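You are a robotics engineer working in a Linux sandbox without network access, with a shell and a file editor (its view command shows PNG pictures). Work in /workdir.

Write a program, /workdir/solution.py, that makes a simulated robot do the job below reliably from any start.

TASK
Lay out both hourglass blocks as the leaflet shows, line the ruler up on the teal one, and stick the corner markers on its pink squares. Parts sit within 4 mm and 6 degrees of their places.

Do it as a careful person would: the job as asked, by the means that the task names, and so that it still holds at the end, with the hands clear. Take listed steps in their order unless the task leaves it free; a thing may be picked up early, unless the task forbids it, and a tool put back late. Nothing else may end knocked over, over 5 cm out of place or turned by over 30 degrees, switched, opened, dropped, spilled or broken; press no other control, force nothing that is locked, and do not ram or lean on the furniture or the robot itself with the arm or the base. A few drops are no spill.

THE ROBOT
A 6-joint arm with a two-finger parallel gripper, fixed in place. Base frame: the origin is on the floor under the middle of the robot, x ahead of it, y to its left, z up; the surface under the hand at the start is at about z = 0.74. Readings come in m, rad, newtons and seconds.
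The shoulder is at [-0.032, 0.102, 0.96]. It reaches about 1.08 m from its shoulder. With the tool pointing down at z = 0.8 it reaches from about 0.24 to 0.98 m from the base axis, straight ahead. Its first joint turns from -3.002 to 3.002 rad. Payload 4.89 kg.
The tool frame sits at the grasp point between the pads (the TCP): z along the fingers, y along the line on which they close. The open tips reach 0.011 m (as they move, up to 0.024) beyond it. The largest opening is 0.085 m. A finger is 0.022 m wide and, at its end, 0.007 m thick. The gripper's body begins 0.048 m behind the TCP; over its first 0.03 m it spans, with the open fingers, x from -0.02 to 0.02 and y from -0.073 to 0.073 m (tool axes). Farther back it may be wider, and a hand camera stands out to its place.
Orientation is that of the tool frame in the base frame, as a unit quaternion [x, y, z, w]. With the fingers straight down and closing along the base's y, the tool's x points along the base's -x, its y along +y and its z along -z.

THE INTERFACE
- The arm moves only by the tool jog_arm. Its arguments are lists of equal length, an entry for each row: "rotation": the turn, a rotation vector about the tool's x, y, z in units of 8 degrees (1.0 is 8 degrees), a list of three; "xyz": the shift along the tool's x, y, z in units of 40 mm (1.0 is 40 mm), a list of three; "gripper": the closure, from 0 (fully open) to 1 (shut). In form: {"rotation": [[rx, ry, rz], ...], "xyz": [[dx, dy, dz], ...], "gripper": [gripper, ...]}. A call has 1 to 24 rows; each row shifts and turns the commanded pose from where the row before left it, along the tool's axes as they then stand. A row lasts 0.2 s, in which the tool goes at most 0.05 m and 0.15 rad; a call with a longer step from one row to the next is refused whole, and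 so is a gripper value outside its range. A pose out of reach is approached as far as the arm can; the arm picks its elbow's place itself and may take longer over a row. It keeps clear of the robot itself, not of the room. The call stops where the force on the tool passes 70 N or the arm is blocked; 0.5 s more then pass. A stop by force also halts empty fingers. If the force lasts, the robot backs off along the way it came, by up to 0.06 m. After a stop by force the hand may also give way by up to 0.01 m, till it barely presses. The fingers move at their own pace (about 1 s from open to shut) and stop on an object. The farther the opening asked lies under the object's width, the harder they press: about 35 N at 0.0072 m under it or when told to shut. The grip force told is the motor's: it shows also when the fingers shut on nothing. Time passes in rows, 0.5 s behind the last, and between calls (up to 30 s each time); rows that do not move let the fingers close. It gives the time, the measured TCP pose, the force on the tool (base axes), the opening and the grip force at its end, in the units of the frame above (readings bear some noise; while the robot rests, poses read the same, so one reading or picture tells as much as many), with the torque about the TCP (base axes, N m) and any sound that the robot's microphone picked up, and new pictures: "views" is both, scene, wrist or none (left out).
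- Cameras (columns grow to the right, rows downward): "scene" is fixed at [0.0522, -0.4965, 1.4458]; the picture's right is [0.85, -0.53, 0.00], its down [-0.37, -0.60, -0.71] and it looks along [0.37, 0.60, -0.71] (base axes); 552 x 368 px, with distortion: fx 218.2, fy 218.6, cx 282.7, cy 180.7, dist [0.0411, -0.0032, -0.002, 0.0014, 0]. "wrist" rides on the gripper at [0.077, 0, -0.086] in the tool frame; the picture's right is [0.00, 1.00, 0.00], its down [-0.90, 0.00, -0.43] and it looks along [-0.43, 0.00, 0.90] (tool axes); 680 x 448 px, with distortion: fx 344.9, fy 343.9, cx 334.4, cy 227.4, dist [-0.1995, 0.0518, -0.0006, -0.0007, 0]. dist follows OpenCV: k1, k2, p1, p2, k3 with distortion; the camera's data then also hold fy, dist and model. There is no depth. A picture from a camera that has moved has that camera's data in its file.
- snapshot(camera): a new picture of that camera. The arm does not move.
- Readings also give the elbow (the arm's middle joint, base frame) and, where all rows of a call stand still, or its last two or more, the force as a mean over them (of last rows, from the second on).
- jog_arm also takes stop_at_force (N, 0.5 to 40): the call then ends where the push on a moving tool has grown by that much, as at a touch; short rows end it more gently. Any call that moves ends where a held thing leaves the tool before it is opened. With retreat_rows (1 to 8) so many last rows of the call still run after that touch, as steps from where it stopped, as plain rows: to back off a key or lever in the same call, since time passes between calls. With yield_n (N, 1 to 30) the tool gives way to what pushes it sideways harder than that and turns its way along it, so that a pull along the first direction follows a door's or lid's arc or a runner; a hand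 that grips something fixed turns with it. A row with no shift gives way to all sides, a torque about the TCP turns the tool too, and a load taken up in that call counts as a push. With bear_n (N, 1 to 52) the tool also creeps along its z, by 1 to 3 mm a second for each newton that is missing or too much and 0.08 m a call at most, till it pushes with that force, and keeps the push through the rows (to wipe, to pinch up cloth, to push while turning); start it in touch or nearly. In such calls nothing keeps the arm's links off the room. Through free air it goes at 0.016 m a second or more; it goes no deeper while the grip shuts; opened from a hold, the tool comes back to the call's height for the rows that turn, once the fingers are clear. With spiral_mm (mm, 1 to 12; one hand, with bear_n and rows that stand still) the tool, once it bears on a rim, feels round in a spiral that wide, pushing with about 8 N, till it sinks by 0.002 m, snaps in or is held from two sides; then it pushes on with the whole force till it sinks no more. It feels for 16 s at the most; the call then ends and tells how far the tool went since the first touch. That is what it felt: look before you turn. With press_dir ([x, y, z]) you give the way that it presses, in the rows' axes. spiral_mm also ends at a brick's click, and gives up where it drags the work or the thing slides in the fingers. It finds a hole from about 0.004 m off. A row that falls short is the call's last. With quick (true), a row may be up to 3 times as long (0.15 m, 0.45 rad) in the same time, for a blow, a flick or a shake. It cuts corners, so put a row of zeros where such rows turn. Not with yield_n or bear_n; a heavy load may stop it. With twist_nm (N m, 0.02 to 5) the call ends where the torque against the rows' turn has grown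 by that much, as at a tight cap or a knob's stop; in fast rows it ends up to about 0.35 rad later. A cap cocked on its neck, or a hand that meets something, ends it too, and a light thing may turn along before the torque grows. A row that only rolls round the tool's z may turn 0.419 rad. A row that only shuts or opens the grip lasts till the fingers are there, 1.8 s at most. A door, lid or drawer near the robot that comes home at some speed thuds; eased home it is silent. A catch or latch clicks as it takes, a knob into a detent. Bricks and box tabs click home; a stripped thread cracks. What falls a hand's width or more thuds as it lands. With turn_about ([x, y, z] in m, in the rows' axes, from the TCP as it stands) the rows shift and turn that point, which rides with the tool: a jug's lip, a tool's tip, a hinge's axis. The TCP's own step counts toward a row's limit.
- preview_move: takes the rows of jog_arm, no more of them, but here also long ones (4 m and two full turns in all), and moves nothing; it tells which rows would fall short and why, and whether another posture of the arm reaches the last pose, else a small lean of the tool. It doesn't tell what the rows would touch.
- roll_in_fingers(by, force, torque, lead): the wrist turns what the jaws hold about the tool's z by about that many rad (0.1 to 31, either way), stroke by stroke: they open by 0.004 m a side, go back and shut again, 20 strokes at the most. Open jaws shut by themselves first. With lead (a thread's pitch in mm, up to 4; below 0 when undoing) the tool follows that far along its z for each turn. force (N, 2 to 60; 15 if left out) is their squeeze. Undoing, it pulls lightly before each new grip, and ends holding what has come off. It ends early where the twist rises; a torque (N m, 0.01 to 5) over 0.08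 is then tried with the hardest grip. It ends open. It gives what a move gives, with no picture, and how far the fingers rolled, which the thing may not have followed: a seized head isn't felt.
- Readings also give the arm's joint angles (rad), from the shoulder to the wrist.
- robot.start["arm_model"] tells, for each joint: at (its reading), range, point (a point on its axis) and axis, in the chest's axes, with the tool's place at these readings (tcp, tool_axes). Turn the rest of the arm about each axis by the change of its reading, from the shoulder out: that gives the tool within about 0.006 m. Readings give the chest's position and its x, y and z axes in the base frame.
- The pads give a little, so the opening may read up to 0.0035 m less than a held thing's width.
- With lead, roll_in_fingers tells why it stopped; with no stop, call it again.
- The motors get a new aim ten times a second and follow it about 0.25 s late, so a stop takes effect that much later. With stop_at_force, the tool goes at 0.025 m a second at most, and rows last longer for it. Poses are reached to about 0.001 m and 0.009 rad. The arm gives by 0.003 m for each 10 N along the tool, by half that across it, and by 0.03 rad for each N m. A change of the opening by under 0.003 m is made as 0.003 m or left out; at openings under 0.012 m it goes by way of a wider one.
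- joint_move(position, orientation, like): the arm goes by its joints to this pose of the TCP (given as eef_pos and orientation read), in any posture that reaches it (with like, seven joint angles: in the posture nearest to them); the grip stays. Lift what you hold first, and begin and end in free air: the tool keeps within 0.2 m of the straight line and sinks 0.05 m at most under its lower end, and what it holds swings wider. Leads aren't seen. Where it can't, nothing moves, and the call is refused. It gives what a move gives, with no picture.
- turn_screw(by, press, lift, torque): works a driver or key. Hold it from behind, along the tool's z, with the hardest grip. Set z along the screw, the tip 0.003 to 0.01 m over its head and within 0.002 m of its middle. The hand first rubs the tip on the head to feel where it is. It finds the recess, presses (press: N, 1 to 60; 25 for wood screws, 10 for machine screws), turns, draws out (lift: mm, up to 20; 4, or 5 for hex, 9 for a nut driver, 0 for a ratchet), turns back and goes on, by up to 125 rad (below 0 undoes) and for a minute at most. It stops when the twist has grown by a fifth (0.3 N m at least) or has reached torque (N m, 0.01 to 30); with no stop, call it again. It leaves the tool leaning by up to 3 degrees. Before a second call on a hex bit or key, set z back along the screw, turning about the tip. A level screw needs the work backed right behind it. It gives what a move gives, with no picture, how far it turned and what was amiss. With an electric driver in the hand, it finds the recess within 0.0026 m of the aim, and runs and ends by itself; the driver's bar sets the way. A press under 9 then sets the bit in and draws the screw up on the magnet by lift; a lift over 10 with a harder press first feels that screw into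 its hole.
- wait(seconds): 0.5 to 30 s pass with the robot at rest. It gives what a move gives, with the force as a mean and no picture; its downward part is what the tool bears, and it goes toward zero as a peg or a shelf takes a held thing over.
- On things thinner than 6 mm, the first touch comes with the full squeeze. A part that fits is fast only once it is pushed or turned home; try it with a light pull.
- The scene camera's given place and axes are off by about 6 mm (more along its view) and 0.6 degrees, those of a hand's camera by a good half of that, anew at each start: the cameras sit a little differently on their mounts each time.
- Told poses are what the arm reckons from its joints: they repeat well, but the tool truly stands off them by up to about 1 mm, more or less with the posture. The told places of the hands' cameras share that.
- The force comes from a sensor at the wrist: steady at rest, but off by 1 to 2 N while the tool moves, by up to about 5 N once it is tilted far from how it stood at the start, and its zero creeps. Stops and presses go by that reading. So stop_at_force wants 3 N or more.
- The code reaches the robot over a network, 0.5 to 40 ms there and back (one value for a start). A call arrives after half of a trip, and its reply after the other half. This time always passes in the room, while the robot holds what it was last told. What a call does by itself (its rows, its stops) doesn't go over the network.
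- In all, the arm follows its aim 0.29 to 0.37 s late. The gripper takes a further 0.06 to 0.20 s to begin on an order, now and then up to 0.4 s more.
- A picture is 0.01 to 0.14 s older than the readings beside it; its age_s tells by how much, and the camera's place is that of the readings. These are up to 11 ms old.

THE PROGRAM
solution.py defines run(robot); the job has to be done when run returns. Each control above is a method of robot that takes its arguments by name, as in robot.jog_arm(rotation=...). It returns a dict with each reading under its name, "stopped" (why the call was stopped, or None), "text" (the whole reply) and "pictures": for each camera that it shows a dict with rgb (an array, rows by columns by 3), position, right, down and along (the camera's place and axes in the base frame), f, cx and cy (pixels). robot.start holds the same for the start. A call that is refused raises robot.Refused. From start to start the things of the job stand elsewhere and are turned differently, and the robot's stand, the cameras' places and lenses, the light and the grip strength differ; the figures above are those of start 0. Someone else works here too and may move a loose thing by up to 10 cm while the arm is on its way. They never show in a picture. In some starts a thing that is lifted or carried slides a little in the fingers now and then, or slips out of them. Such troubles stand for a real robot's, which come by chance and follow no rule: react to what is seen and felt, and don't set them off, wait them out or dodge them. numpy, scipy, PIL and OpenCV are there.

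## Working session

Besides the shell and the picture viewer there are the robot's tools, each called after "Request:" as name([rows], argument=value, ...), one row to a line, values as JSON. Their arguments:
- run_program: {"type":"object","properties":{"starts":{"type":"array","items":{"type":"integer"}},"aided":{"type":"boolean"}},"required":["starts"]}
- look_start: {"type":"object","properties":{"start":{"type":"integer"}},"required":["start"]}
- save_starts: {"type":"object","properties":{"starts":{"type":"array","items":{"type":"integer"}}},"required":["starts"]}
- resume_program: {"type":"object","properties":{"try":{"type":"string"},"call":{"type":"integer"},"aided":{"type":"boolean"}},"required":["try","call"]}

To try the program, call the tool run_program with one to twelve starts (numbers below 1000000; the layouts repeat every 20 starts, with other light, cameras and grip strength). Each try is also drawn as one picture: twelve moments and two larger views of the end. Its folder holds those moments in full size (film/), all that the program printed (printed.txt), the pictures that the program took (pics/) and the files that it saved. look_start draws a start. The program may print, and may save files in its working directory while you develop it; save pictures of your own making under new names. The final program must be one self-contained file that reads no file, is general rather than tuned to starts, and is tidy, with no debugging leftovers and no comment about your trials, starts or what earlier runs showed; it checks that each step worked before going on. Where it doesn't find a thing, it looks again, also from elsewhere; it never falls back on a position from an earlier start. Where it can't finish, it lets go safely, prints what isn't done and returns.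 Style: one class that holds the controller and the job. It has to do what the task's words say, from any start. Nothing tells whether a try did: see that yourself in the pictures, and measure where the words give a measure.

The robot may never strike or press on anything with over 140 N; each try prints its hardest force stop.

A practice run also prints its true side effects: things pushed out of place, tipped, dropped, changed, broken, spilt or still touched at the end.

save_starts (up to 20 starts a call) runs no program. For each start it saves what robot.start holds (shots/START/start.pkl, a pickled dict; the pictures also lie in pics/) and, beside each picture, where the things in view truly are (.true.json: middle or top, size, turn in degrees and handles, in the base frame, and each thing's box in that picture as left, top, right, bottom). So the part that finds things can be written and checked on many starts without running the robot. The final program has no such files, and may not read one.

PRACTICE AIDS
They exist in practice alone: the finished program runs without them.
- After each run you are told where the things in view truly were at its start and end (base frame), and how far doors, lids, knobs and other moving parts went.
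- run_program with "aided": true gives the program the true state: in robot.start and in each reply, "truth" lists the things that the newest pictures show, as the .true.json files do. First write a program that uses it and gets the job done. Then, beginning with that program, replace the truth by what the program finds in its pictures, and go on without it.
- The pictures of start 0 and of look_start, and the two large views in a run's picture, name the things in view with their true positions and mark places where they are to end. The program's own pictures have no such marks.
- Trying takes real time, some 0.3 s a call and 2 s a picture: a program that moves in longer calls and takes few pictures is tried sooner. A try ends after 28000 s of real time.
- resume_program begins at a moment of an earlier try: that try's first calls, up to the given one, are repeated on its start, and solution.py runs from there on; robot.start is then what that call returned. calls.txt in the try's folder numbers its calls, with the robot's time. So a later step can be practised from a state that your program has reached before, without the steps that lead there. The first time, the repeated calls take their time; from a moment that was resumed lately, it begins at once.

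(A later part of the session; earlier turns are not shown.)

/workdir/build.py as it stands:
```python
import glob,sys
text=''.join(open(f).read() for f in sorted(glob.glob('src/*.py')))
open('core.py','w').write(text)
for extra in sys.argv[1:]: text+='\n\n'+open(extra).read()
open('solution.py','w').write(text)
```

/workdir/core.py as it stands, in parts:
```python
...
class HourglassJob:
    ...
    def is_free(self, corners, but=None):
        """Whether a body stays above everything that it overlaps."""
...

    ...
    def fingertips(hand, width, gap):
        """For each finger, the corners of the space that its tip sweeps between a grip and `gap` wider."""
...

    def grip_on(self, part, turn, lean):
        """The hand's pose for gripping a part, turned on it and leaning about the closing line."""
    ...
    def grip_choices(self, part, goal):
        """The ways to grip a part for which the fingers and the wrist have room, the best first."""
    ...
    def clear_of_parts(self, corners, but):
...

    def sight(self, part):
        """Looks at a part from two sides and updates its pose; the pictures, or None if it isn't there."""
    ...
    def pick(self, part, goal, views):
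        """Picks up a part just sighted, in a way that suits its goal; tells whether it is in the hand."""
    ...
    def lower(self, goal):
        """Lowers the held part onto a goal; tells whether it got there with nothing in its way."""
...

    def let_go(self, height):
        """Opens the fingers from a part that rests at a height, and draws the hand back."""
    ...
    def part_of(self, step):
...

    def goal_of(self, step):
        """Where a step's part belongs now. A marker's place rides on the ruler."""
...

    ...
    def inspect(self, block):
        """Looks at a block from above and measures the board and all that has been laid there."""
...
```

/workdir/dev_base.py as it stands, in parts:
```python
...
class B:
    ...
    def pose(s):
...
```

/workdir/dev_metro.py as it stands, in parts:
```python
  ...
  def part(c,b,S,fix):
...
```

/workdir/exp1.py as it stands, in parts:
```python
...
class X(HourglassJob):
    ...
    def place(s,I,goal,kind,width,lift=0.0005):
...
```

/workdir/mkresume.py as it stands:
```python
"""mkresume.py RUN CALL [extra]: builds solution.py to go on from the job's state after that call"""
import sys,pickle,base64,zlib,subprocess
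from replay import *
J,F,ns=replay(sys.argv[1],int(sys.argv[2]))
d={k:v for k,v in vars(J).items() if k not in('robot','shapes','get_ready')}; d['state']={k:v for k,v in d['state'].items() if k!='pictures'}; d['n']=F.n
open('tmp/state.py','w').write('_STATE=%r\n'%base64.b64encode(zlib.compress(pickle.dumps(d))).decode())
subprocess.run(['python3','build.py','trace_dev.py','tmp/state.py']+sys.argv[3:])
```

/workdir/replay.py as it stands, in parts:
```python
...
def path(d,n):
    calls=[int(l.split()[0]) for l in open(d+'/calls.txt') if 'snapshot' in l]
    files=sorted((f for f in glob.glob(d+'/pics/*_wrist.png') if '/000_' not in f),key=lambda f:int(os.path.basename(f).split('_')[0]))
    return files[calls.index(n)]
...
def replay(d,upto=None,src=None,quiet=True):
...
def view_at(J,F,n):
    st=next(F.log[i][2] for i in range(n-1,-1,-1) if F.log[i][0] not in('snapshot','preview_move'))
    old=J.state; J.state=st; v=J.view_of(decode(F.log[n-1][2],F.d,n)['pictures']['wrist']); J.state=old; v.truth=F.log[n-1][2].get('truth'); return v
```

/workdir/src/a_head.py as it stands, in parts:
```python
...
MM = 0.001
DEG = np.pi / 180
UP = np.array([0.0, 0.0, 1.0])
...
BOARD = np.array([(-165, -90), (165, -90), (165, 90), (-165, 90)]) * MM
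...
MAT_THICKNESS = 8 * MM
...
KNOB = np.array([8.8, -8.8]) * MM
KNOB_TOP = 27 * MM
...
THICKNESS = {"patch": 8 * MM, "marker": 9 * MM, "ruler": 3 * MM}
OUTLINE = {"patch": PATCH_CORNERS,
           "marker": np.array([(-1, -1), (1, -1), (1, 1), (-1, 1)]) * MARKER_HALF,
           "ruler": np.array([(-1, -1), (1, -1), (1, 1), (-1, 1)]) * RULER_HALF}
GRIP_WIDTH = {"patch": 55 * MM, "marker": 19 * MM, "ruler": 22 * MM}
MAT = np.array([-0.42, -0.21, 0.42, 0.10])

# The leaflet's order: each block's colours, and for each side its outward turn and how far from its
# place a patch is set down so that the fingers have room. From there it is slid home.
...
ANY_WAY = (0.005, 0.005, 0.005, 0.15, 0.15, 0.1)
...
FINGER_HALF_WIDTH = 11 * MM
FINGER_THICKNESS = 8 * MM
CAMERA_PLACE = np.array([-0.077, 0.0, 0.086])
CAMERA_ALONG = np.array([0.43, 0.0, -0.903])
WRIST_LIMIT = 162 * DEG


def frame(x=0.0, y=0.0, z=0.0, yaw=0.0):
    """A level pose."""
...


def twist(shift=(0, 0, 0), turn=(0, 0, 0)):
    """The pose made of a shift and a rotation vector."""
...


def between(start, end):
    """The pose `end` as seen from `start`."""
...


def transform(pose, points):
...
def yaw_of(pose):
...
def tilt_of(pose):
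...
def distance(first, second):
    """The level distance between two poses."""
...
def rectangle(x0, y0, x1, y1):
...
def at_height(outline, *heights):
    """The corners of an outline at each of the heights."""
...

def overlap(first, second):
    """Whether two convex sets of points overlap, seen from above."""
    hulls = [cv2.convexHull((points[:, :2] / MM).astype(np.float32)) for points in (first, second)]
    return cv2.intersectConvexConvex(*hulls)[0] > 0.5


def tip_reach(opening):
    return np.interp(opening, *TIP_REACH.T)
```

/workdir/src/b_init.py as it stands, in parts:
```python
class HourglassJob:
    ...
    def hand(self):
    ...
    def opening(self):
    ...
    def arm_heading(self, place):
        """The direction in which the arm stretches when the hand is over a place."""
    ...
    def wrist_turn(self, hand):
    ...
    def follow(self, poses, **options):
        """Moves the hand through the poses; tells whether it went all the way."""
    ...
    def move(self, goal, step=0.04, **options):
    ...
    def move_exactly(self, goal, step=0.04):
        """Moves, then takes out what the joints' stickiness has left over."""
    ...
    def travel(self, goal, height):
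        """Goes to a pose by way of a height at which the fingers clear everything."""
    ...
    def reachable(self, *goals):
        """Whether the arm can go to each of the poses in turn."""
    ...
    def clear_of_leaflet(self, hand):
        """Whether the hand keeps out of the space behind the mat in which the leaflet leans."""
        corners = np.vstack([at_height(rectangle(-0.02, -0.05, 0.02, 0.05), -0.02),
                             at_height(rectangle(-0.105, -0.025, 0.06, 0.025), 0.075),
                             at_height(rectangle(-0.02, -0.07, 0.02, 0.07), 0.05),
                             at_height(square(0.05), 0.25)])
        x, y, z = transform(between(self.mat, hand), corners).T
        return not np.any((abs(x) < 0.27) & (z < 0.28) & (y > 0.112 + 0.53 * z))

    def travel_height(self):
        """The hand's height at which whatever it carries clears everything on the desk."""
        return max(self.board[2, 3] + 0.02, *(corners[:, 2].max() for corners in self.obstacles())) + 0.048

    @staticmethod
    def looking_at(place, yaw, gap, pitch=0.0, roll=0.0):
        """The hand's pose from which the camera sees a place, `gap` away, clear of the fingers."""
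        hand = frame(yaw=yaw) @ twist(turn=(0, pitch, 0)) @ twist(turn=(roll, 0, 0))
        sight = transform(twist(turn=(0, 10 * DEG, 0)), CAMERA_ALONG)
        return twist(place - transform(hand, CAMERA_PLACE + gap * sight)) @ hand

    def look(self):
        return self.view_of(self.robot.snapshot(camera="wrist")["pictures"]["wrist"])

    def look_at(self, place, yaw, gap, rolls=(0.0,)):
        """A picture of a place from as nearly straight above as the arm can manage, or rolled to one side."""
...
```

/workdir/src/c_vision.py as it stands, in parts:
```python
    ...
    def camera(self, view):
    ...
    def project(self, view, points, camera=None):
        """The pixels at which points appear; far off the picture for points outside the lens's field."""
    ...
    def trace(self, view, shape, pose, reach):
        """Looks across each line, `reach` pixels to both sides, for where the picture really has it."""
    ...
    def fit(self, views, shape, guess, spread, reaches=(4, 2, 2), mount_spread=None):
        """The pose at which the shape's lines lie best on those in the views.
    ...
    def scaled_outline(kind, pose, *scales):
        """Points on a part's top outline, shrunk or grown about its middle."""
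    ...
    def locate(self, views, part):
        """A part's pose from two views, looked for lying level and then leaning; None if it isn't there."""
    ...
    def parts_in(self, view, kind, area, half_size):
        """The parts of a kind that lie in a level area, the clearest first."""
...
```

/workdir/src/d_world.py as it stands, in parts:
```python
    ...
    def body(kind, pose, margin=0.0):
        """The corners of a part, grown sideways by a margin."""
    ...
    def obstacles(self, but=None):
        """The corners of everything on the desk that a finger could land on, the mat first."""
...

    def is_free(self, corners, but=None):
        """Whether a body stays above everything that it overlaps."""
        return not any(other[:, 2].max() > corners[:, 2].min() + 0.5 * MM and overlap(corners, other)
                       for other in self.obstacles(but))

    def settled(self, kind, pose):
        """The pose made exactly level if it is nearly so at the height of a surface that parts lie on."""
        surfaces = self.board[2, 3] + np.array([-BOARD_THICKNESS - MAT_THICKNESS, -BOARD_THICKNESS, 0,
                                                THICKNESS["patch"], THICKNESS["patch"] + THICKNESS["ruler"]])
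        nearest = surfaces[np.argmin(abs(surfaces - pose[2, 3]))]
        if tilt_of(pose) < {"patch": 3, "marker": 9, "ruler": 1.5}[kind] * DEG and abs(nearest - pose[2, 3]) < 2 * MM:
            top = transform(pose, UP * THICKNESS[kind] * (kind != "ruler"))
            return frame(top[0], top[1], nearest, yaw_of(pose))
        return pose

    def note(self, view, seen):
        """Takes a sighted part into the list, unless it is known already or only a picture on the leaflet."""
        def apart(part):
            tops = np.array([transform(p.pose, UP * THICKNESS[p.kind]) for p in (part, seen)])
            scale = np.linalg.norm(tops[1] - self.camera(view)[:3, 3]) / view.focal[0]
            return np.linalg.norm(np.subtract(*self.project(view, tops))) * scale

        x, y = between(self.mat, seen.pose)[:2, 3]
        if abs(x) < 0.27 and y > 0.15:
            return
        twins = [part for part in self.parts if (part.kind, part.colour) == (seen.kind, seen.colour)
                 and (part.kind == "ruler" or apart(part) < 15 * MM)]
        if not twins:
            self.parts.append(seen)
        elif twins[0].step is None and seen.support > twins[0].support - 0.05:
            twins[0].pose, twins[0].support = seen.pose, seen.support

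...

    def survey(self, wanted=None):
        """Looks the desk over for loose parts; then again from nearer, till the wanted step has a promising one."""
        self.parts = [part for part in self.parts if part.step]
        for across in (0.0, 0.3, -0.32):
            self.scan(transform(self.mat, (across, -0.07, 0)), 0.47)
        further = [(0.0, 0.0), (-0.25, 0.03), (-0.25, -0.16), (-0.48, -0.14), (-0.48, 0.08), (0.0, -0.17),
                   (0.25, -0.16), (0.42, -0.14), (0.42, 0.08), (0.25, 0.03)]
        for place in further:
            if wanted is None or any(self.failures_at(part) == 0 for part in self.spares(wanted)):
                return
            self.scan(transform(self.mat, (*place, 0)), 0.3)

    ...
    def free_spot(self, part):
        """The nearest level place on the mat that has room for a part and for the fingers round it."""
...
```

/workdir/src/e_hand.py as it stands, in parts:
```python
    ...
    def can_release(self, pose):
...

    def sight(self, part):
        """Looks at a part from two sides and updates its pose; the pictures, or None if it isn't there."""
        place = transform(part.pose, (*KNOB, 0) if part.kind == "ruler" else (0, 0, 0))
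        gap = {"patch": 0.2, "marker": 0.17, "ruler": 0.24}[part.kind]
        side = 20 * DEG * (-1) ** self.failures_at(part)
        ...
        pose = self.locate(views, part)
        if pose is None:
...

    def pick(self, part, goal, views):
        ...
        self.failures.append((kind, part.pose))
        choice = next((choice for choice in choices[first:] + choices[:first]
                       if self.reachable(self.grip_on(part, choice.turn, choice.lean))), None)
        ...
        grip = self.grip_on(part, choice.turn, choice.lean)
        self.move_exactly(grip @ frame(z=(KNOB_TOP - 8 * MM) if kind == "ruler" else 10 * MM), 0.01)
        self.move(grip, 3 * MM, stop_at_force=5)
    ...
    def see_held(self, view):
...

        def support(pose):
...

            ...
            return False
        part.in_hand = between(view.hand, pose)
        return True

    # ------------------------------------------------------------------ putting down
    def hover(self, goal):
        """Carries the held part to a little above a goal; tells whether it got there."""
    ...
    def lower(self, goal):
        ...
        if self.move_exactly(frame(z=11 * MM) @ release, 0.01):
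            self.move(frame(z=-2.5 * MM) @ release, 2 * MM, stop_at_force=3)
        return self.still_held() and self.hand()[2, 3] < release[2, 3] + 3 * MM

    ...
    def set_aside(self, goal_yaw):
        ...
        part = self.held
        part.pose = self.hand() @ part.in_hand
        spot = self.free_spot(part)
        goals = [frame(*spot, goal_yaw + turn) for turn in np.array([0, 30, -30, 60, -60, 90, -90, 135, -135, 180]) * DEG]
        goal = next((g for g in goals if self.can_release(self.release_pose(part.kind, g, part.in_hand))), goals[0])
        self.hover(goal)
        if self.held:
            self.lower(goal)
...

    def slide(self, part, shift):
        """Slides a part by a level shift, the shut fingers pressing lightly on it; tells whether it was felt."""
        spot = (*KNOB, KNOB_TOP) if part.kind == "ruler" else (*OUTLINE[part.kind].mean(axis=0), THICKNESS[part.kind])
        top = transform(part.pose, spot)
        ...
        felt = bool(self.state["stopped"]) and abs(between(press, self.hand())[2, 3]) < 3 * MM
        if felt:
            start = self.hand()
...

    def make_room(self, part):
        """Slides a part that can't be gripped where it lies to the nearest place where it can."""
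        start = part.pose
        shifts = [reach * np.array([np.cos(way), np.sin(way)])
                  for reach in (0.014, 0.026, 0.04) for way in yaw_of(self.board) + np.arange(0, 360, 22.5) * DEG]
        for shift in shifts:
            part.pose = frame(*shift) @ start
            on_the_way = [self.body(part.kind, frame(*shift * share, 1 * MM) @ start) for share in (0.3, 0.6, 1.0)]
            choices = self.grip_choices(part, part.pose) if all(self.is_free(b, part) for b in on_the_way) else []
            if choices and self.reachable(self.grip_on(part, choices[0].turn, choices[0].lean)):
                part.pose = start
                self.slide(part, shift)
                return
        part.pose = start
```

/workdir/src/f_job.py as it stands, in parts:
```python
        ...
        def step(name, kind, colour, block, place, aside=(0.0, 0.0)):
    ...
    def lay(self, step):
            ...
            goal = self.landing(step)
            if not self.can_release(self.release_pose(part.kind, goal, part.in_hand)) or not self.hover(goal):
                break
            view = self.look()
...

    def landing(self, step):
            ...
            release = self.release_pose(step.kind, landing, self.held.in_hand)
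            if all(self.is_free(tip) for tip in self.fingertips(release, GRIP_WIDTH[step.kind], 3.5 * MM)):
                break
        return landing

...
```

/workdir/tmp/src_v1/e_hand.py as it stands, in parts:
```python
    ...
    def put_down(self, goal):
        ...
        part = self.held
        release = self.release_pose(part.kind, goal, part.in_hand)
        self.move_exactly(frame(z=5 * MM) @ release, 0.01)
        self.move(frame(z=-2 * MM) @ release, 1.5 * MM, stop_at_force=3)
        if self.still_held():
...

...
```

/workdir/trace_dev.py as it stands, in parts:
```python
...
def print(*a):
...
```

```bash
cd /workdir; cat > odd.sh <<'E'
#!/bin/bash
# odd.sh RUNDIR [n]: the unusual lines of a trace
grep -E "FAILED|GONE|SEARCH|ASIDE|LOST|MISSING|ROOM|CLEAR|STOPPED|SOUND|SCAN|AGAIN|NONE|False|refused|Not done|All parts|cpu" $1/trace.txt | cut -c1-${3:-140} | head -${2:-25}
E
chmod +x odd.sh; for s in 0 3; do ./odd.sh runs/010_start$s 12; done; echo; ./odd.sh runs/010_start1 24; echo; ./odd.sh runs/010_start6 12
```

```text
 133 #105 lower FAILED dz 3.2
 141 #110 set_aside ASIDE
 144 #113 scan SCAN w-p[86,-181,0] w-p[257,-143,3] t-p[-213,-161,-1] w-m[-256,-60,1] w-p[396,-171,2] p-r[333,36,0] t-p[-317,20,-1] w-m[-378,
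All parts are in their places.
cpu 14 s, pictures 84
All parts are in their places.
cpu 12 s, pictures 79

 399 #331 make_room ROOM
 399 #331 pick FAILED (218.0 239.2 747.2 y8.0 t30.8) w 34.8
 467 #395 make_room ROOM
 467 #395 pick FAILED (218.0 239.4 747.2 y8.1 t31.6) w 35.2
 489 #410 sight white marker GONE
 489 #410 clear_away CLEAR
 493 #413 scan SCAN w-m[-184,-214,0] w-m[102,-7,-1] w-m[9,45,-4]
 499 #419 sight white marker GONE
 499 #419 clear_away CLEAR
 503 #422 scan SCAN w-m[-184,-214,0] w-m[9,45,-4] t-p[69,70,-13] w-m[38,26,-2]
 509 #428 sight white marker GONE
 509 #428 clear_away CLEAR
 513 #431 scan SCAN w-m[-184,-214,0] w-m[9,45,-4] t-p[69,70,-13]
 518 #437 sight white marker GONE
 522 #440 scan SCAN w-m[-184,-214,0] t-p[69,70,-13] w-m[50,65,16]
 528 #446 sight white marker GONE
 532 #449 scan SCAN w-m[-184,-214,0] t-p[69,70,-13]
 551 #461 scan SCAN w-m[-184,-214,0] w-m[102,-7,-1] w-m[67,16,-2] t-p[78,66,-10]
 555 #464 scan SCAN w-m[-184,-214,0] w-m[102,-7,-1] w-m[67,16,-2] t-p[78,66,-10]
 558 #467 scan SCAN w-m[-184,-214,0] w-m[102,-7,-1] w-m[67,16,-2] t-p[78,66,-10] w-m[9,-25,22] w-m[9,24,22]
 565 #473 sight white marker GONE
 569 #476 scan SCAN w-m[-184,-214,0] w-m[102,-7,-1] w-m[67,16,-2] t-p[78,66,-10] w-m[9,24,22] w-p[18,18,11]
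 575 #482 sight white marker GONE
 579 #485 scan SCAN w-m[-184,-214,0] w-m[102,-7,-1] w-m[67,16,-2] t-p[78,66,-10] w-p[18,18,11]

 322 #262 make_room ROOM
 322 #262 pick FAILED (290.8 156.4 745.8 y14.2 t11.5) w 70.8
 325 #269 make_room ROOM
 325 #269 pick FAILED (290.7 156.4 746.3 y14.1 t11.4) w 70.8
 343 #281 scan SCAN t-p[-182,-219,-4] w-m[-268,-208,0] p-r[320,68,0] w-m[-410,94,0] w-m[-427,-151,1]
 347 #284 scan SCAN t-p[-182,-219,-4] w-m[-268,-208,0] p-r[320,68,0] w-m[-408,93,2] w-m[-427,-151,1]
 351 #287 scan SCAN t-p[-182,-219,-4] w-m[-269,-207,3] p-r[320,68,0] w-m[-408,93,2] w-m[-427,-151,1]
 355 #290 scan SCAN t-p[-182,-219,-4] w-m[-269,-207,3] p-r[320,68,0] w-m[-408,93,2] w-m[-427,-151,1]
 358 #293 scan SCAN t-p[-182,-219,-4] w-m[-269,-207,3] p-r[320,68,0] w-m[-408,93,1] w-m[-427,-151,1]
 363 #296 scan SCAN t-p[-182,-219,-4] w-m[-269,-207,3] p-r[320,68,0] w-m[-408,93,1] w-m[-427,-151,1]
 367 #299 scan SCAN t-p[-182,-219,-4] w-m[-269,-207,3] p-r[320,68,0] w-m[-408,93,1] w-m[-427,-151,1]
 370 #302 scan SCAN t-p[-182,-219,-4] w-m[-269,-207,3] p-r[320,68,0] w-m[-408,93,1] w-m[-427,-151,1]
```

```bash
cd /workdir; grep -B4 -m1 "ROOM" runs/010_start1/trace.txt | cut -c1-200;  grep -B3 -m1 "ROOM" runs/010_start6/trace.txt | cut -c1-200; grep -m1 -B3 -A0 "lower FAILED" runs/010_start0/trace.txt | cut -c1-150; python3 - <<'E'
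from replay import *
np.set_printoptions(suppress=True,precision=1)
for d,n,kind,st in (('runs/010_start1',331,'marker',9),('runs/010_start6',262,'patch',7)):
    calls=[int(l.split()[0]) for l in open(d+'/calls.txt') if 'snapshot' in l]; n=max(c for c in calls if c<=n); print(n,calls[calls.index(n)-1])
    J,F,ns=replay(d,n); globals().update({k:v for k,v in ns.items() if k[0]!='_' and k!='print'})
    p=[p for p in J.parts if p.kind==kind and tilt_of(p.pose)>5*DEG and not p.step][0]
    print([(c.turn/DEG,c.gap,c.cost) for c in J.grip_choices(p,J.goal_of(J.steps[st]))])
    for t in range(0,360,90 if kind=='marker' else 180):
        g=J.grip_on(p,t*DEG,0); print(t,g[:3,3]*1000,g[:3,2],J.wrist_turn(g)/DEG,J.clear_of_leaflet(g),[(J.is_free(tip,p),J.clear_of_parts(tip,p)) for tip in J.fingertips(g,GRIP_WIDTH[kind],0.003)])
    for k,kw,o in F.log[n:n+6]:
        if k=='preview_move': print(o['text'][:330])
E
python3 -c "
from replay import *
a=cv2.imread(path('runs/010_start6',262));b=cv2.imread(path('runs/010_start1',326))
cv2.imwrite('tmp/a.png',np.hstack([a,b]))"
```

```text
   short  row 2, 3, 4, 5, 6 (row 2: the arm would meet the robot's body; short by 0.008 m and 0.052 rad; no clear posture 
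   short  row 2, 3, 4, 5, 6 (row 2: the arm would meet the robot's body; short by 0.007 m and 0.052 rad; no clear posture 
   short  row 2, 3, 4, 5, 6 (row 2: the arm would meet the robot's body; short by 0.006 m and 0.052 rad; no clear posture 
   short  row 2, 3, 4, 5, 6 (row 2: the arm would meet the robot's body; short by 0.005 m and 0.035 rad; no clear posture 
 399 #331 make_room ROOM
 318 #255 inspect 4:-0.4,0.3,0.2 5:-0.2,-0.8,-0.0 6:-0.7,-0.4,-0.1 B(573.6 181.8 759.0 y-45.1 t0.0)
 322 #261 sight teal patch (290.8 156.4 745.8 y14.2 t11.5)
   short  row 3, 4 (row 3: the arm would meet the robot's body; short by 0.016 m and 0.07 rad; another posture of the arm 
 322 #262 make_room ROOM
 112 #92 sight navy patch (169.1 477.8 748.0 y117.3 t0.0)
 124 #100 pick True (169.1 477.7 748.0 y117.2 t0.0) w 55.2 in hand (-0.2 -0.4 -21.8 y179.9 t0.1)
 129 #102 see_held True (-0.3 0.0 -19.8 y179.7 t0.9) sup 0.77
 133 #105 lower FAILED dz 3.2
322 319
[(0.0, np.float64(0.008), np.float64(1.7894513089626247)), (90.0, np.float64(0.008), np.float64(2.957128000536281)), (180.0, np.float64(0.008), np.float64(3.326521790110198)), (270.0, np.float64(0.008), np.float64(3.3938585278182094))]
0 [206.9 229.5 771.8] [-0.4 -0.3  0.9] -19.917989778793615 True [(True, True), (True, True)]
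90 [206.9 229.5 772. ] [-0.4 -0.3  0.9] 70.08747571937371 True [(True, True), (True, True)]
180 [206.9 229.5 771.8] [-0.4 -0.3  0.9] 160.0820102212064 True [(True, True), (True, True)]
270 [206.9 229.5 772. ] [-0.4 -0.3  0.9] -109.91252428062629 True [(True, True), (True, True)]
would fall short: row 3, 4, 5, 6 (row 3: the arm would meet the robot's body; short by 0.012 m and 0.122 rad; no clear posture reaches the last pose from here; it does with the tool turned by [-0.244, -0.017, -0.105] rad about the base axes)
would fall short: row 4, 5, 6 (row 4: the arm would meet the robot's body; short by 0.01 m and 0.192 rad; no clear posture reaches the last pose from here; it does with the tool turned by [-0.244, -0.017, -0.105] rad about the base axes)
would fall short: row 5, 6 (row 5: the arm would meet the robot's body; short by 0.01 m and 0.384 rad; no clear posture reaches the last pose from here; it does with the tool turned by [-0.244, -0.017, -0.105] rad about the base axes)
would fall short: row 4, 5, 6, 7, 8 (row 4: the arm would meet the robot's body; short by 0.011 m and 0.297 rad; no clear posture reaches the last pose from here; it does with the tool turned by [-0.052, 0.244, 0.07] rad about the base axes)
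would fall short: row 3, 4, 5, 6, 7 (row 3: the arm would meet the robot's body; short by 0.016 m and 0.105 rad; no clear posture reaches the last pose from here; it does with the tool turned by [-0.244, -0.017, -0.105] rad about the base axes)
would fall short: row 2, 3, 4, 5, 6 (row 2: the arm would meet the robot's body; short by 0.008 m and 0.052 rad; no clear posture reaches the last pose from here; it does with the tool turned by [-0.244, -0.017, -0.105] rad about the base axes)
261 258
[(0.0, np.float64(0.008), np.float64(1.8375104527098043))]
0 [288.1 153.1 767.1] [-0.1 -0.2  1. ] 9.633097971757358 True [(True, True), (True, True)]
180 [288.1 153.1 767.1] [-0.1 -0.2  1. ] -170.36690202824266 True [(True, True), (True, True)]
would fall short: row 3, 4 (row 3: the arm would meet the robot's body; short by 0.016 m and 0.07 rad; another posture of the arm reaches the last pose)
every row is in reach
every row is in reachTraceback (most recent call last):
  File "<string>", line 3, in <module>
    a=cv2.imread(path('runs/010_start6',262));b=cv2.imread(path('runs/010_start1',326))
                 ~~~~^^^^^^^^^^^^^^^^^^^^^^^
  File "/workdir/replay.py", line 19, in path
    return files[calls.index(n)]
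                 ~~~~~~~~~~~^^^
ValueError: 262 is not in list
```

```bash
cd /workdir; cat > exp2.py <<'E'
def _main(s):
    _L['loud']=True
    def say(t): print(t,s.state['stopped'] and s.state['stopped'][:50],'F',s.state['ft_force'],'w %.1f z %.1f'%(s.opening()*1000,s.hand()[2,3]*1000))
    def truth():
        T=s.robot.snapshot(camera='wrist')['truth']; print('   ',[(t['name'][-6:],t['centre'],t['yaw'],t.get('tilt')) for t in T if 'ruler' in t['name'] or ('marker' in t['name'] and np.linalg.norm(np.array(t['centre'])-part.pose[:3,3])<0.04)])
    def wait(t): s.state=s.robot.wait(seconds=1); say(t)
    st=s.steps[9]; part=s.part_of(st); goal=s.goal_of(st)
    s.asked_opening=0.035
    views=s.sight(part); truth()
    s.pick(part,goal,views); wait('lifted'); truth()
    for f in (6,15,30):
        s.lower(goal); wait('down')
        s.follow([s.aim]*15,bear_n=f); say('pressed'); print(s.state['text'][:200].replace('\n',' | ')); truth()
        s.aim=s.hand()
        s.move(frame(z=0.02)@s.aim,0.002); wait('pulled'); truth()
    s.lower(goal); s.let_go(goal[2,3]); s.inspect(1)
E
tail -4 runs/010_start0/trace.txt | cut -c1-200; grep -c . runs/010_start0/calls.txt; tail -3 runs/010_start0/calls.txt; python3 mkresume.py runs/010_start0 414 exp2.py
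```

```text
 510 #411 inspect 0:-0.4,0.8,0.0 1:-0.8,-0.0,-0.2 2:0.1,-0.8,-0.2 3:0.3,-0.4,0.0 B(573.5 322.1 760.0 y-45.2 t0.0)
 512 #414 inspect 4:-0.3,0.3,0.4 5:1.5,-0.2,0.3 6:1.1,0.1,0.5 7:0.0,0.0,0.3 8:0.2,1.0,0.3 9:0.1,0.5,0.3 10:-0.9,0.3,-0.8 11:0.8,0.4,-0.5 B(574.1 322.6 760.0 y-45.2 t0.0)
All parts are in their places.
cpu 14 s, pictures 84
415
413 512.2 s jog_arm
414 512.2 s snapshot
415 514.3 s jog_arm
```

Request:
resume_program(try="010_start0", call=414, aided=true)

```text
start 0: the program ran to its end; ended at 576 s after 51 calls; force stops 0; side effects: none; picture: runs/011_start0/film.png
truly, at the start (base frame, m): gridded layout board middle [0.573, 0.322, 0.756], turned -45.0 degrees; white triangle patch middle [0.43, 0.494, 0.752], turned 45.0 degrees; navy triangle patch middle [0.169, 0.478, 0.752], turned 117.0 degrees; white triangle patch middle [0.731, -0.08, 0.752], turned 57.0 degrees; navy triangle patch middle [0.395, 0.21, 0.752], turned -69.0 degrees; teal triangle patch middle [0.364, 0.56, 0.752], turned 45.0 degrees; white triangle patch middle [0.653, 0.038, 0.752], turned -152.0 degrees; teal triangle patch middle [0.31, 0.36, 0.752], turned 104.0 degrees; white triangle patch middle [0.506, 0.134, 0.752], turned -108.0 degrees; knobbed square ruler middle [0.834, 0.111, 0.761], turned 76.0 degrees; white corner marker middle [0.35, 0.462, 0.752], turned 117.0 degrees; white corner marker middle [0.377, 0.658, 0.752], turned -144.0 degrees; white corner marker middle [0.28, 0.632, 0.749], turned -45.0 degrees; brown project board middle [0.535, 0.283, 0.744], turned -45.0 degrees; hourglass blocks leaflet middle [0.735, 0.512, 0.873], turned -45.0 degrees
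truly, at the end (base frame, m): gridded layout board middle [0.574, 0.323, 0.756], turned -45.0 degrees; white triangle patch middle [0.538, 0.418, 0.764], turned -45.0 degrees; navy triangle patch middle [0.539, 0.377, 0.764], turned -135.0 degrees; white triangle patch middle [0.649, 0.267, 0.764], turned -134.0 degrees; navy triangle patch middle [0.496, 0.418, 0.764], turned 45.0 degrees; teal triangle patch middle [0.648, 0.308, 0.764], turned -44.0 degrees; white triangle patch middle [0.496, 0.376, 0.764], turned 135.0 degrees; teal triangle patch middle [0.606, 0.267, 0.764], turned 136.0 degrees; white triangle patch middle [0.606, 0.309, 0.764], turned 45.0 degrees; knobbed square ruler middle [0.629, 0.262, 0.781], turned -45.0 degrees; white corner marker middle [0.708, 0.274, 0.775], turned 134.0 degrees; white corner marker middle [0.629, 0.194, 0.775], turned -136.0 degrees; white corner marker middle [0.55, 0.273, 0.775], turned -136.0 degrees; brown project board middle [0.535, 0.283, 0.744], turned -45.0 degrees; hourglass blocks leaflet middle [0.735, 0.512, 0.873], turned -45.0 degrees
 516 #420 sight white marker (709.0 274.7 771.0 y45.1 t0.0)
    [(' ruler', [0.627, 0.261, 0.781], -45.0, 0), ('marker', [0.709, 0.275, 0.775], 135.0, 0)]
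 526 #429 pick True (709.0 274.7 771.0 y44.9 t0.0) w 19.3 in hand (-0.3 -0.2 -25.8 y0.3 t0.4)
lifted None F [-0.2, -0.3, -0.7] w 19.3 z 821.5
    [(' ruler', [0.627, 0.261, 0.781], -45.0, 0), ('marker', [0.709, 0.274, 0.8], 135.0, 0)]
 530 #433 lower True dz -0.1
down None F [-0.3, -0.1, 0.8] w 18.8 z 796.7
pressed None F [-1.0, -0.3, 6.4] w 18.8 z 796.4
time: 535.5 | eef_pos: [0.7096, 0.2749, 0.7964] | orientation: [-0.38, 0.925, 0.004, -0.002] | ft_force: [-1.0, -0.3, 6.4] | mean force: [-1.23, -0.39, 5.96] | wrist_torque: [0.0, 0.09, 0.02] | grip_width: 0.0188
    [(' ruler', [0.628, 0.261, 0.781], -45.0, 0), ('marker', [0.709, 0.274, 0.775], 135.0, 0)]
pulled None F [-0.4, -0.2, -0.6] w 18.8 z 813.8
    [(' ruler', [0.628, 0.261, 0.781], -45.0, 0), ('marker', [0.709, 0.274, 0.793], 135.0, 0)]
 544 #442 lower True dz -0.2
down None F [-0.5, -0.4, 0.0] w 18.8 z 796.6
pressed None F [-1.2, -1.8, 15.9] w 19.3 z 795.2
time: 549.3 | eef_pos: [0.7096, 0.2741, 0.7952] | orientation: [-0.38, 0.925, 0.004, 0.0] | ft_force: [-1.2, -1.8, 15.9] | mean force: [-1.25, -1.25, 14.16] | wrist_torque: [0.06, 0.14, 0.03] | grip_width: 0.0193
    [(' ruler', [0.63, 0.261, 0.783], -45.0, 3), ('marker', [0.709, 0.274, 0.774], 135.0, 3)]
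pulled None F [-0.3, -0.1, -0.4] w 19.3 z 807.6
    [(' ruler', [0.628, 0.262, 0.781], -45.0, 0), ('marker', [0.708, 0.274, 0.787], 135.0, 3)]
 559 #452 lower True dz -1.3
down None F [-0.1, 0.1, 0.4] w 19.3 z 795.5
pressed None F [-1.4, -1.8, 29.6] w 19.3 z 794.3
time: 564.2 | eef_pos: [0.712, 0.2745, 0.7943] | orientation: [-0.384, 0.923, 0.004, 0.001] | ft_force: [-1.4, -1.8, 29.6] | mean force: [-3.23, -2.32, 26.61] | wrist_torque: [0.06, 0.28, 0.03] | grip_width: 0.01
    [(' ruler', [0.631, 0.261, 0.784], -45.0, 5), ('marker', [0.711, 0.274, 0.774], 135.0, 5)]
pulled None F [-0.5, 0.1, -0.7] w 19.3 z 798.6
    [(' ruler', [0.629, 0.262, 0.781], -45.0, 0), ('marker', [0.709, 0.274, 0.778], 135.0, 5)]
 572 #460 lower True dz -1.4
 576 #465 inspect 4:-0.4,0.3,0.5 5:1.2,-0.5,0.5 6:1.4,0.9,0.5 7:0.2,0.3,0.4 8:1.1,2.2,-0.1 10:-1.0,0.3,-0.6 11:1.9,0.3,-0.4 B(574.2 322.6 760.0 y-45.2 t0.0)
cpu 0 s, pictures 12
```

```bash
cd /workdir; cat > ed.py <<'E'
def sub(f,old,new):
    f='/workdir/'+f; s=open(f).read(); assert old in s,(f,old[:60]); open(f,'w').write(s.replace(old,new))
def cut(f,a,b,new):
    f='/workdir/'+f; s=open(f).read(); i=s.index(a); j=s.index(b,i) if b else len(s); open(f,'w').write(s[:i]+new+s[j:])
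E
python3 - <<'E'
from ed import *
cut('src/a_head.py','def overlap(','def tip_reach','''def shared(first, second):
    """The corners of the area that two convex sets of points share, seen from above."""
    hulls = [cv2.convexHull((points[:, :2] / MM).astype(np.float32)) for points in (first, second)]
    area, corners = cv2.intersectConvexConvex(*hulls)
    return corners.reshape(-1, 2) * MM if area > 0.5 else np.empty((0, 2))


def overlap(first, second):
    return len(shared(first, second)) > 0


''')
cut('src/d_world.py','    def is_free(','    def settled(','''    def headroom(self, face, but=None):
        """The least height of a flat face above the desk and above all that lies under it."""
        slope = np.linalg.lstsq(face[:, :2] - face[0, :2], face[:, 2] - face[0, 2], rcond=None)[0]
        heights = [face[0, 2] + (shared(face, other) - face[0, :2]) @ slope - other[:, 2].max()
                   for other in self.obstacles(but)]
        return np.concatenate([face[:, 2] - (self.mat[2, 3] - MAT_THICKNESS), *heights]).min()

''')
cut('src/d_world.py','    def note(','    def survey(','''    def twin_of(self, view, seen):
        """The known part, if any, that a sighting shows again."""
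        def apart(part):
            tops = np.array([transform(p.pose, UP * THICKNESS[p.kind]) for p in (part, seen)])
            scale = np.linalg.norm(tops[1] - self.camera(view)[:3, 3]) / view.focal[0]
            return np.linalg.norm(np.subtract(*self.project(view, tops))) * scale

        return next((part for part in self.parts if (part.kind, part.colour) == (seen.kind, seen.colour)
                     and (part.kind == "ruler" or apart(part) < 15 * MM)), None)

    def is_on_print(self, seen):
        """Whether a sighting lies on the board or the ruler, whose lines can look like a part."""
        grounds = [self.body("ruler", part.pose) for part in self.parts if part.kind == "ruler"]
        return any(overlap(self.body(seen.kind, seen.pose), ground)
                   for ground in [transform(self.board, at_height(BOARD, 0)), *grounds])

    def forget(self, part):
        self.parts = [other for other in self.parts if other is not part]

    def scan(self, place, gap):
        """Looks at a place on the desk and notes the parts round it, on the mat or on top of the blocks."""
        area = frame(*place[:2], self.mat[2, 3], yaw_of(self.mat))
        target = area[:3, 3], yaw_of(area) + np.pi / 2, gap
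        views, areas = [self.look_at(*target)], [(area, (0.58 * gap, 0.5 * gap))]
        if any(part.step for part in self.parts) and distance(area, self.board) < 0.3:
            areas.insert(0, (self.board @ frame(z=THICKNESS["patch"]), BOARD[2]))
        for kind, (area, half_size) in product(("ruler", "patch", "marker"), areas):
            for seen in self.parts_in(views[0], kind, area, half_size):
                twin, (x, y) = self.twin_of(views[0], seen), between(self.mat, seen.pose)[:2, 3]
                if twin and twin.step is None and seen.support > twin.support - 0.05:
                    twin.pose, twin.support = seen.pose, seen.support
                if twin or abs(x) < LEAFLET_HALF and y > 0.15:
                    continue
                if kind != "ruler" and self.is_on_print(seen):
                    if len(views) == 1:
                        views.append(self.look_at(*target, rolls=(15 * DEG, -15 * DEG)))
                    seen.pose = self.locate(views, seen)
                if seen.pose is not None and not self.twin_of(views[0], seen):
                    self.parts.append(seen)

''')
sub('src/b_init.py','(abs(x) < 0.27)','(abs(x) < LEAFLET_HALF)')
sub('src/a_head.py','''MAT = np.array([-0.42, -0.21, 0.42, 0.10])
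''','''MAT = np.array([-0.42, -0.21, 0.42, 0.10])
LEAFLET_HALF = 0.27
''')
cut('src/e_hand.py','    @staticmethod\n    def fingertips','    def sight(','''    def finger_room(self, hand, width, gap, but=None):
        """How far the fingertips stay above everything, both at a grip and opened by `gap` a side."""
        tips = [at_height(rectangle(-FINGER_HALF_WIDTH, side * opening / 2, FINGER_HALF_WIDTH,
                                    side * (opening / 2 + FINGER_THICKNESS)), -tip_reach(opening))
                for opening in (width, width + 2 * gap) for side in (-1, 1)]
        return min(self.headroom(transform(hand, tip), but) for tip in tips)

    def grip_on(self, part, choice):
        """The hand's pose for gripping a part as low as the fingertips can go; None if that is too high."""
        width = GRIP_WIDTH[part.kind]
        spot = (*KNOB, 12 * MM) if part.kind == "ruler" else (0, 0, 1.5 * MM)
        grip = part.pose @ frame(*spot, choice.turn) @ twist(turn=(0, choice.lean, 0)) @ twist(UP * tip_reach(width))
        rise = max(0.0, 1.2 * MM - self.finger_room(grip, width, choice.gap, part)) / grip[2, 2]
        return grip @ twist(UP * rise) if rise < (3.2 + 5 * abs(choice.lean)) * MM else None

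    def release_pose(self, kind, goal, in_hand):
        """The hand's pose that puts a held part at a goal; a marker goes whichever way round suits the wrist."""
        turns = np.arange(4 if kind == "marker" else 1) * np.pi / 2
        return min((goal @ frame(yaw=turn) @ np.linalg.inv(in_hand) for turn in turns),
                   key=lambda pose: abs(self.wrist_turn(pose)))

    def suits_arm(self, hand):
        return abs(self.wrist_turn(hand)) < WRIST_LIMIT and self.clear_of_leaflet(hand)

    def grip_choices(self, part, goal):
        """The ways to grip a part for which the fingers and the wrist have room, the best first.

        The hand may lean about the closing line, to stand upright on a leaning part or to reach a far ruler.
        """
        choices = []
        for turn in np.linspace(0, 2 * np.pi, {"patch": 2, "marker": 4, "ruler": 8}[part.kind], endpoint=False):
            slope = (part.pose @ frame(yaw=turn))[2]
            other_lean = -15 * DEG if part.kind == "ruler" else np.arctan2(slope[0], slope[2])
            for lean in (0.0, other_lean) if abs(other_lean) > 4 * DEG else (0.0,):
                for gap in np.array([8, 5, 3]) * MM:
                    choice = SimpleNamespace(turn=turn, lean=lean, gap=gap)
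                    grip = self.grip_on(part, choice)
                    if grip is not None and self.suits_arm(grip):
                        release = self.release_pose(part.kind, goal, between(grip, part.pose))
                        choice.cost = ((self.wrist_turn(grip) ** 2 + self.wrist_turn(release) ** 2) / 5
                                       + 20 * (not self.suits_arm(release)) + (8 * MM - gap) / (3 * MM)
                                       + 10 * abs(lean) + 12 * abs(grip[2, 1]))
                        choices.append(choice)
                        break
        return sorted(choices, key=lambda choice: choice.cost)

    def first_in_reach(self, part, choices):
        for choice in choices:
            grip = self.grip_on(part, choice)
            if self.reachable(grip @ frame(z=24 * MM), grip):
                return choice
        return None

''')
cut('src/e_hand.py','        choice = next((choice for choice in choices[first:]','        self.move_exactly(grip @','''        choice = self.first_in_reach(part, choices[first:] + choices[:first])
        if choice is None:
            self.make_room(part)
            return False
        self.asked_opening = width + 2 * choice.gap
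        self.travel(self.grip_on(part, choice) @ frame(z=24 * MM), self.travel_height())
        views = [*views, self.look()]
        pose = self.fit(views, self.shapes[kind], part.pose, ANY_WAY)
        if self.support(views[-1], self.shapes[kind], pose) < 0.45:
            return False
        part.pose = self.settled(kind, pose)
        grip = self.grip_on(part, choice)
        if grip is None:
            return False
''')
sub('src/e_hand.py','''        part.in_hand = between(view.hand, pose)
        return True
''','''        # A part can only have slid downward; a rise is an error along the line of sight.
        seen = between(view.hand, pose)
        sight = seen[:3, 3] - CAMERA_PLACE
        part.in_hand = twist(sight * min(0.0, part.in_hand[2, 3] - seen[2, 3]) / sight[2]) @ seen
        return True
''')
sub('src/e_hand.py','''            self.move(frame(z=-2.5 * MM) @ release, 2 * MM, stop_at_force=3)
''','''            press = 1.5 * MM if self.held.kind == "marker" else 2.5 * MM
            self.move(frame(z=-press) @ release, 2 * MM, stop_at_force=3)
''')
cut('src/e_hand.py','        part.pose = self.hand() @ part.in_hand\n        spot','        self.hover(goal)\n        if self.held','''        if tilt_of(part.in_hand) > MOST_LEAN:
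            lowest = self.body(part.kind, part.in_hand)[:, 2].min()
            part.in_hand = frame(*part.in_hand[:2, 3], lowest, yaw_of(part.in_hand))
        part.pose = self.hand() @ part.in_hand
        spot = self.free_spot(part)
        goals = [frame(*spot, goal_yaw + turn * DEG) for turn in (0, 30, -30, 60, -60, 90, -90, 135, -135, 180)]
        goal = next((g for g in goals if self.suits_arm(self.release_pose(part.kind, g, part.in_hand))), goals[0])
''')
sub('src/a_head.py','''WRIST_LIMIT = 162 * DEG
''','''WRIST_LIMIT = 162 * DEG
MOST_LEAN = 20 * DEG
''')
cut('src/e_hand.py','''        spot = (*KNOB, KNOB_TOP) if part.kind''','        if felt:','''        tops = self.scaled_outline(part.kind, part.pose, 0.6)
        if part.kind == "ruler":
            tops = transform(part.pose, [(*KNOB, KNOB_TOP)])
        top = tops[tops[:, 2].argmax()] if tilt_of(part.pose) > 3 * DEG else tops.mean(axis=0)
        highest = max(top[2], self.body(part.kind, part.pose)[:, 2].max()) + tip_reach(0)
        self.asked_opening = 0.0
        self.travel(frame(*top[:2], highest + 0.012, self.arm_heading(top)), self.travel_height())
        self.move(frame(*top[:2], top[2] + tip_reach(0) - 3 * MM, self.arm_heading(top)), 2 * MM, stop_at_force=3)
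        felt = bool(self.state["stopped"]) and self.hand()[2, 3] < highest + 3 * MM
''')
cut('src/e_hand.py','    def make_room',None,'''    def make_room(self, part):
        """Slides a part that can't be gripped where it lies to the nearest place where it can."""
        start, leaning = part.pose, tilt_of(part.pose) > 3 * DEG
        underside = at_height(OUTLINE[part.kind], 0)
        raised = frame(*start[:2, 3], transform(start, underside)[:, 2].max(), yaw_of(start))
        for reach, way in product((0.014, 0.026, 0.04, 0.06), yaw_of(self.board) + np.arange(0, 360, 22.5) * DEG):
            shift = reach * np.array([np.cos(way), np.sin(way)])
            part.pose = frame(*(start[:2, 3] + shift), self.mat[2, 3] if leaning else start[2, 3], yaw_of(start))
            core = transform(np.linalg.inv(self.mat), self.scaled_outline(part.kind, part.pose, 0.7))[:, :2]
            stages = [frame(*shift * share) @ raised for share in (0.3, 0.6)] + [part.pose]
            if (np.all((core > MAT[:2]) & (core < MAT[2:]))
                    and all(self.headroom(transform(stage, underside), part) > -1.5 * MM for stage in stages)
                    and self.first_in_reach(part, self.grip_choices(part, part.pose)[:1])):
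                end, part.pose = part.pose, start
                if self.slide(part, shift):
                    part.pose = end
                return
        part.pose = start

''')
sub('src/f_job.py','''            if not self.can_release(self.release_pose(part.kind, goal, part.in_hand)) or not self.hover(goal):
''','''            release = self.release_pose(part.kind, goal, part.in_hand)
            if tilt_of(release) > MOST_LEAN or not self.suits_arm(release) or not self.hover(goal):
''')
sub('src/f_job.py','''            if all(self.is_free(tip) for tip in self.fingertips(release, GRIP_WIDTH[step.kind], 3.5 * MM)):
''','''            if self.finger_room(release, GRIP_WIDTH[step.kind], 3.5 * MM) > -1.5 * MM:
''')
E
python3 build.py trace_dev.py; grep -n "can_release\|is_free\|fingertips(" src/*.py; python3 -c "import solution"
```

```text
(no output)
```

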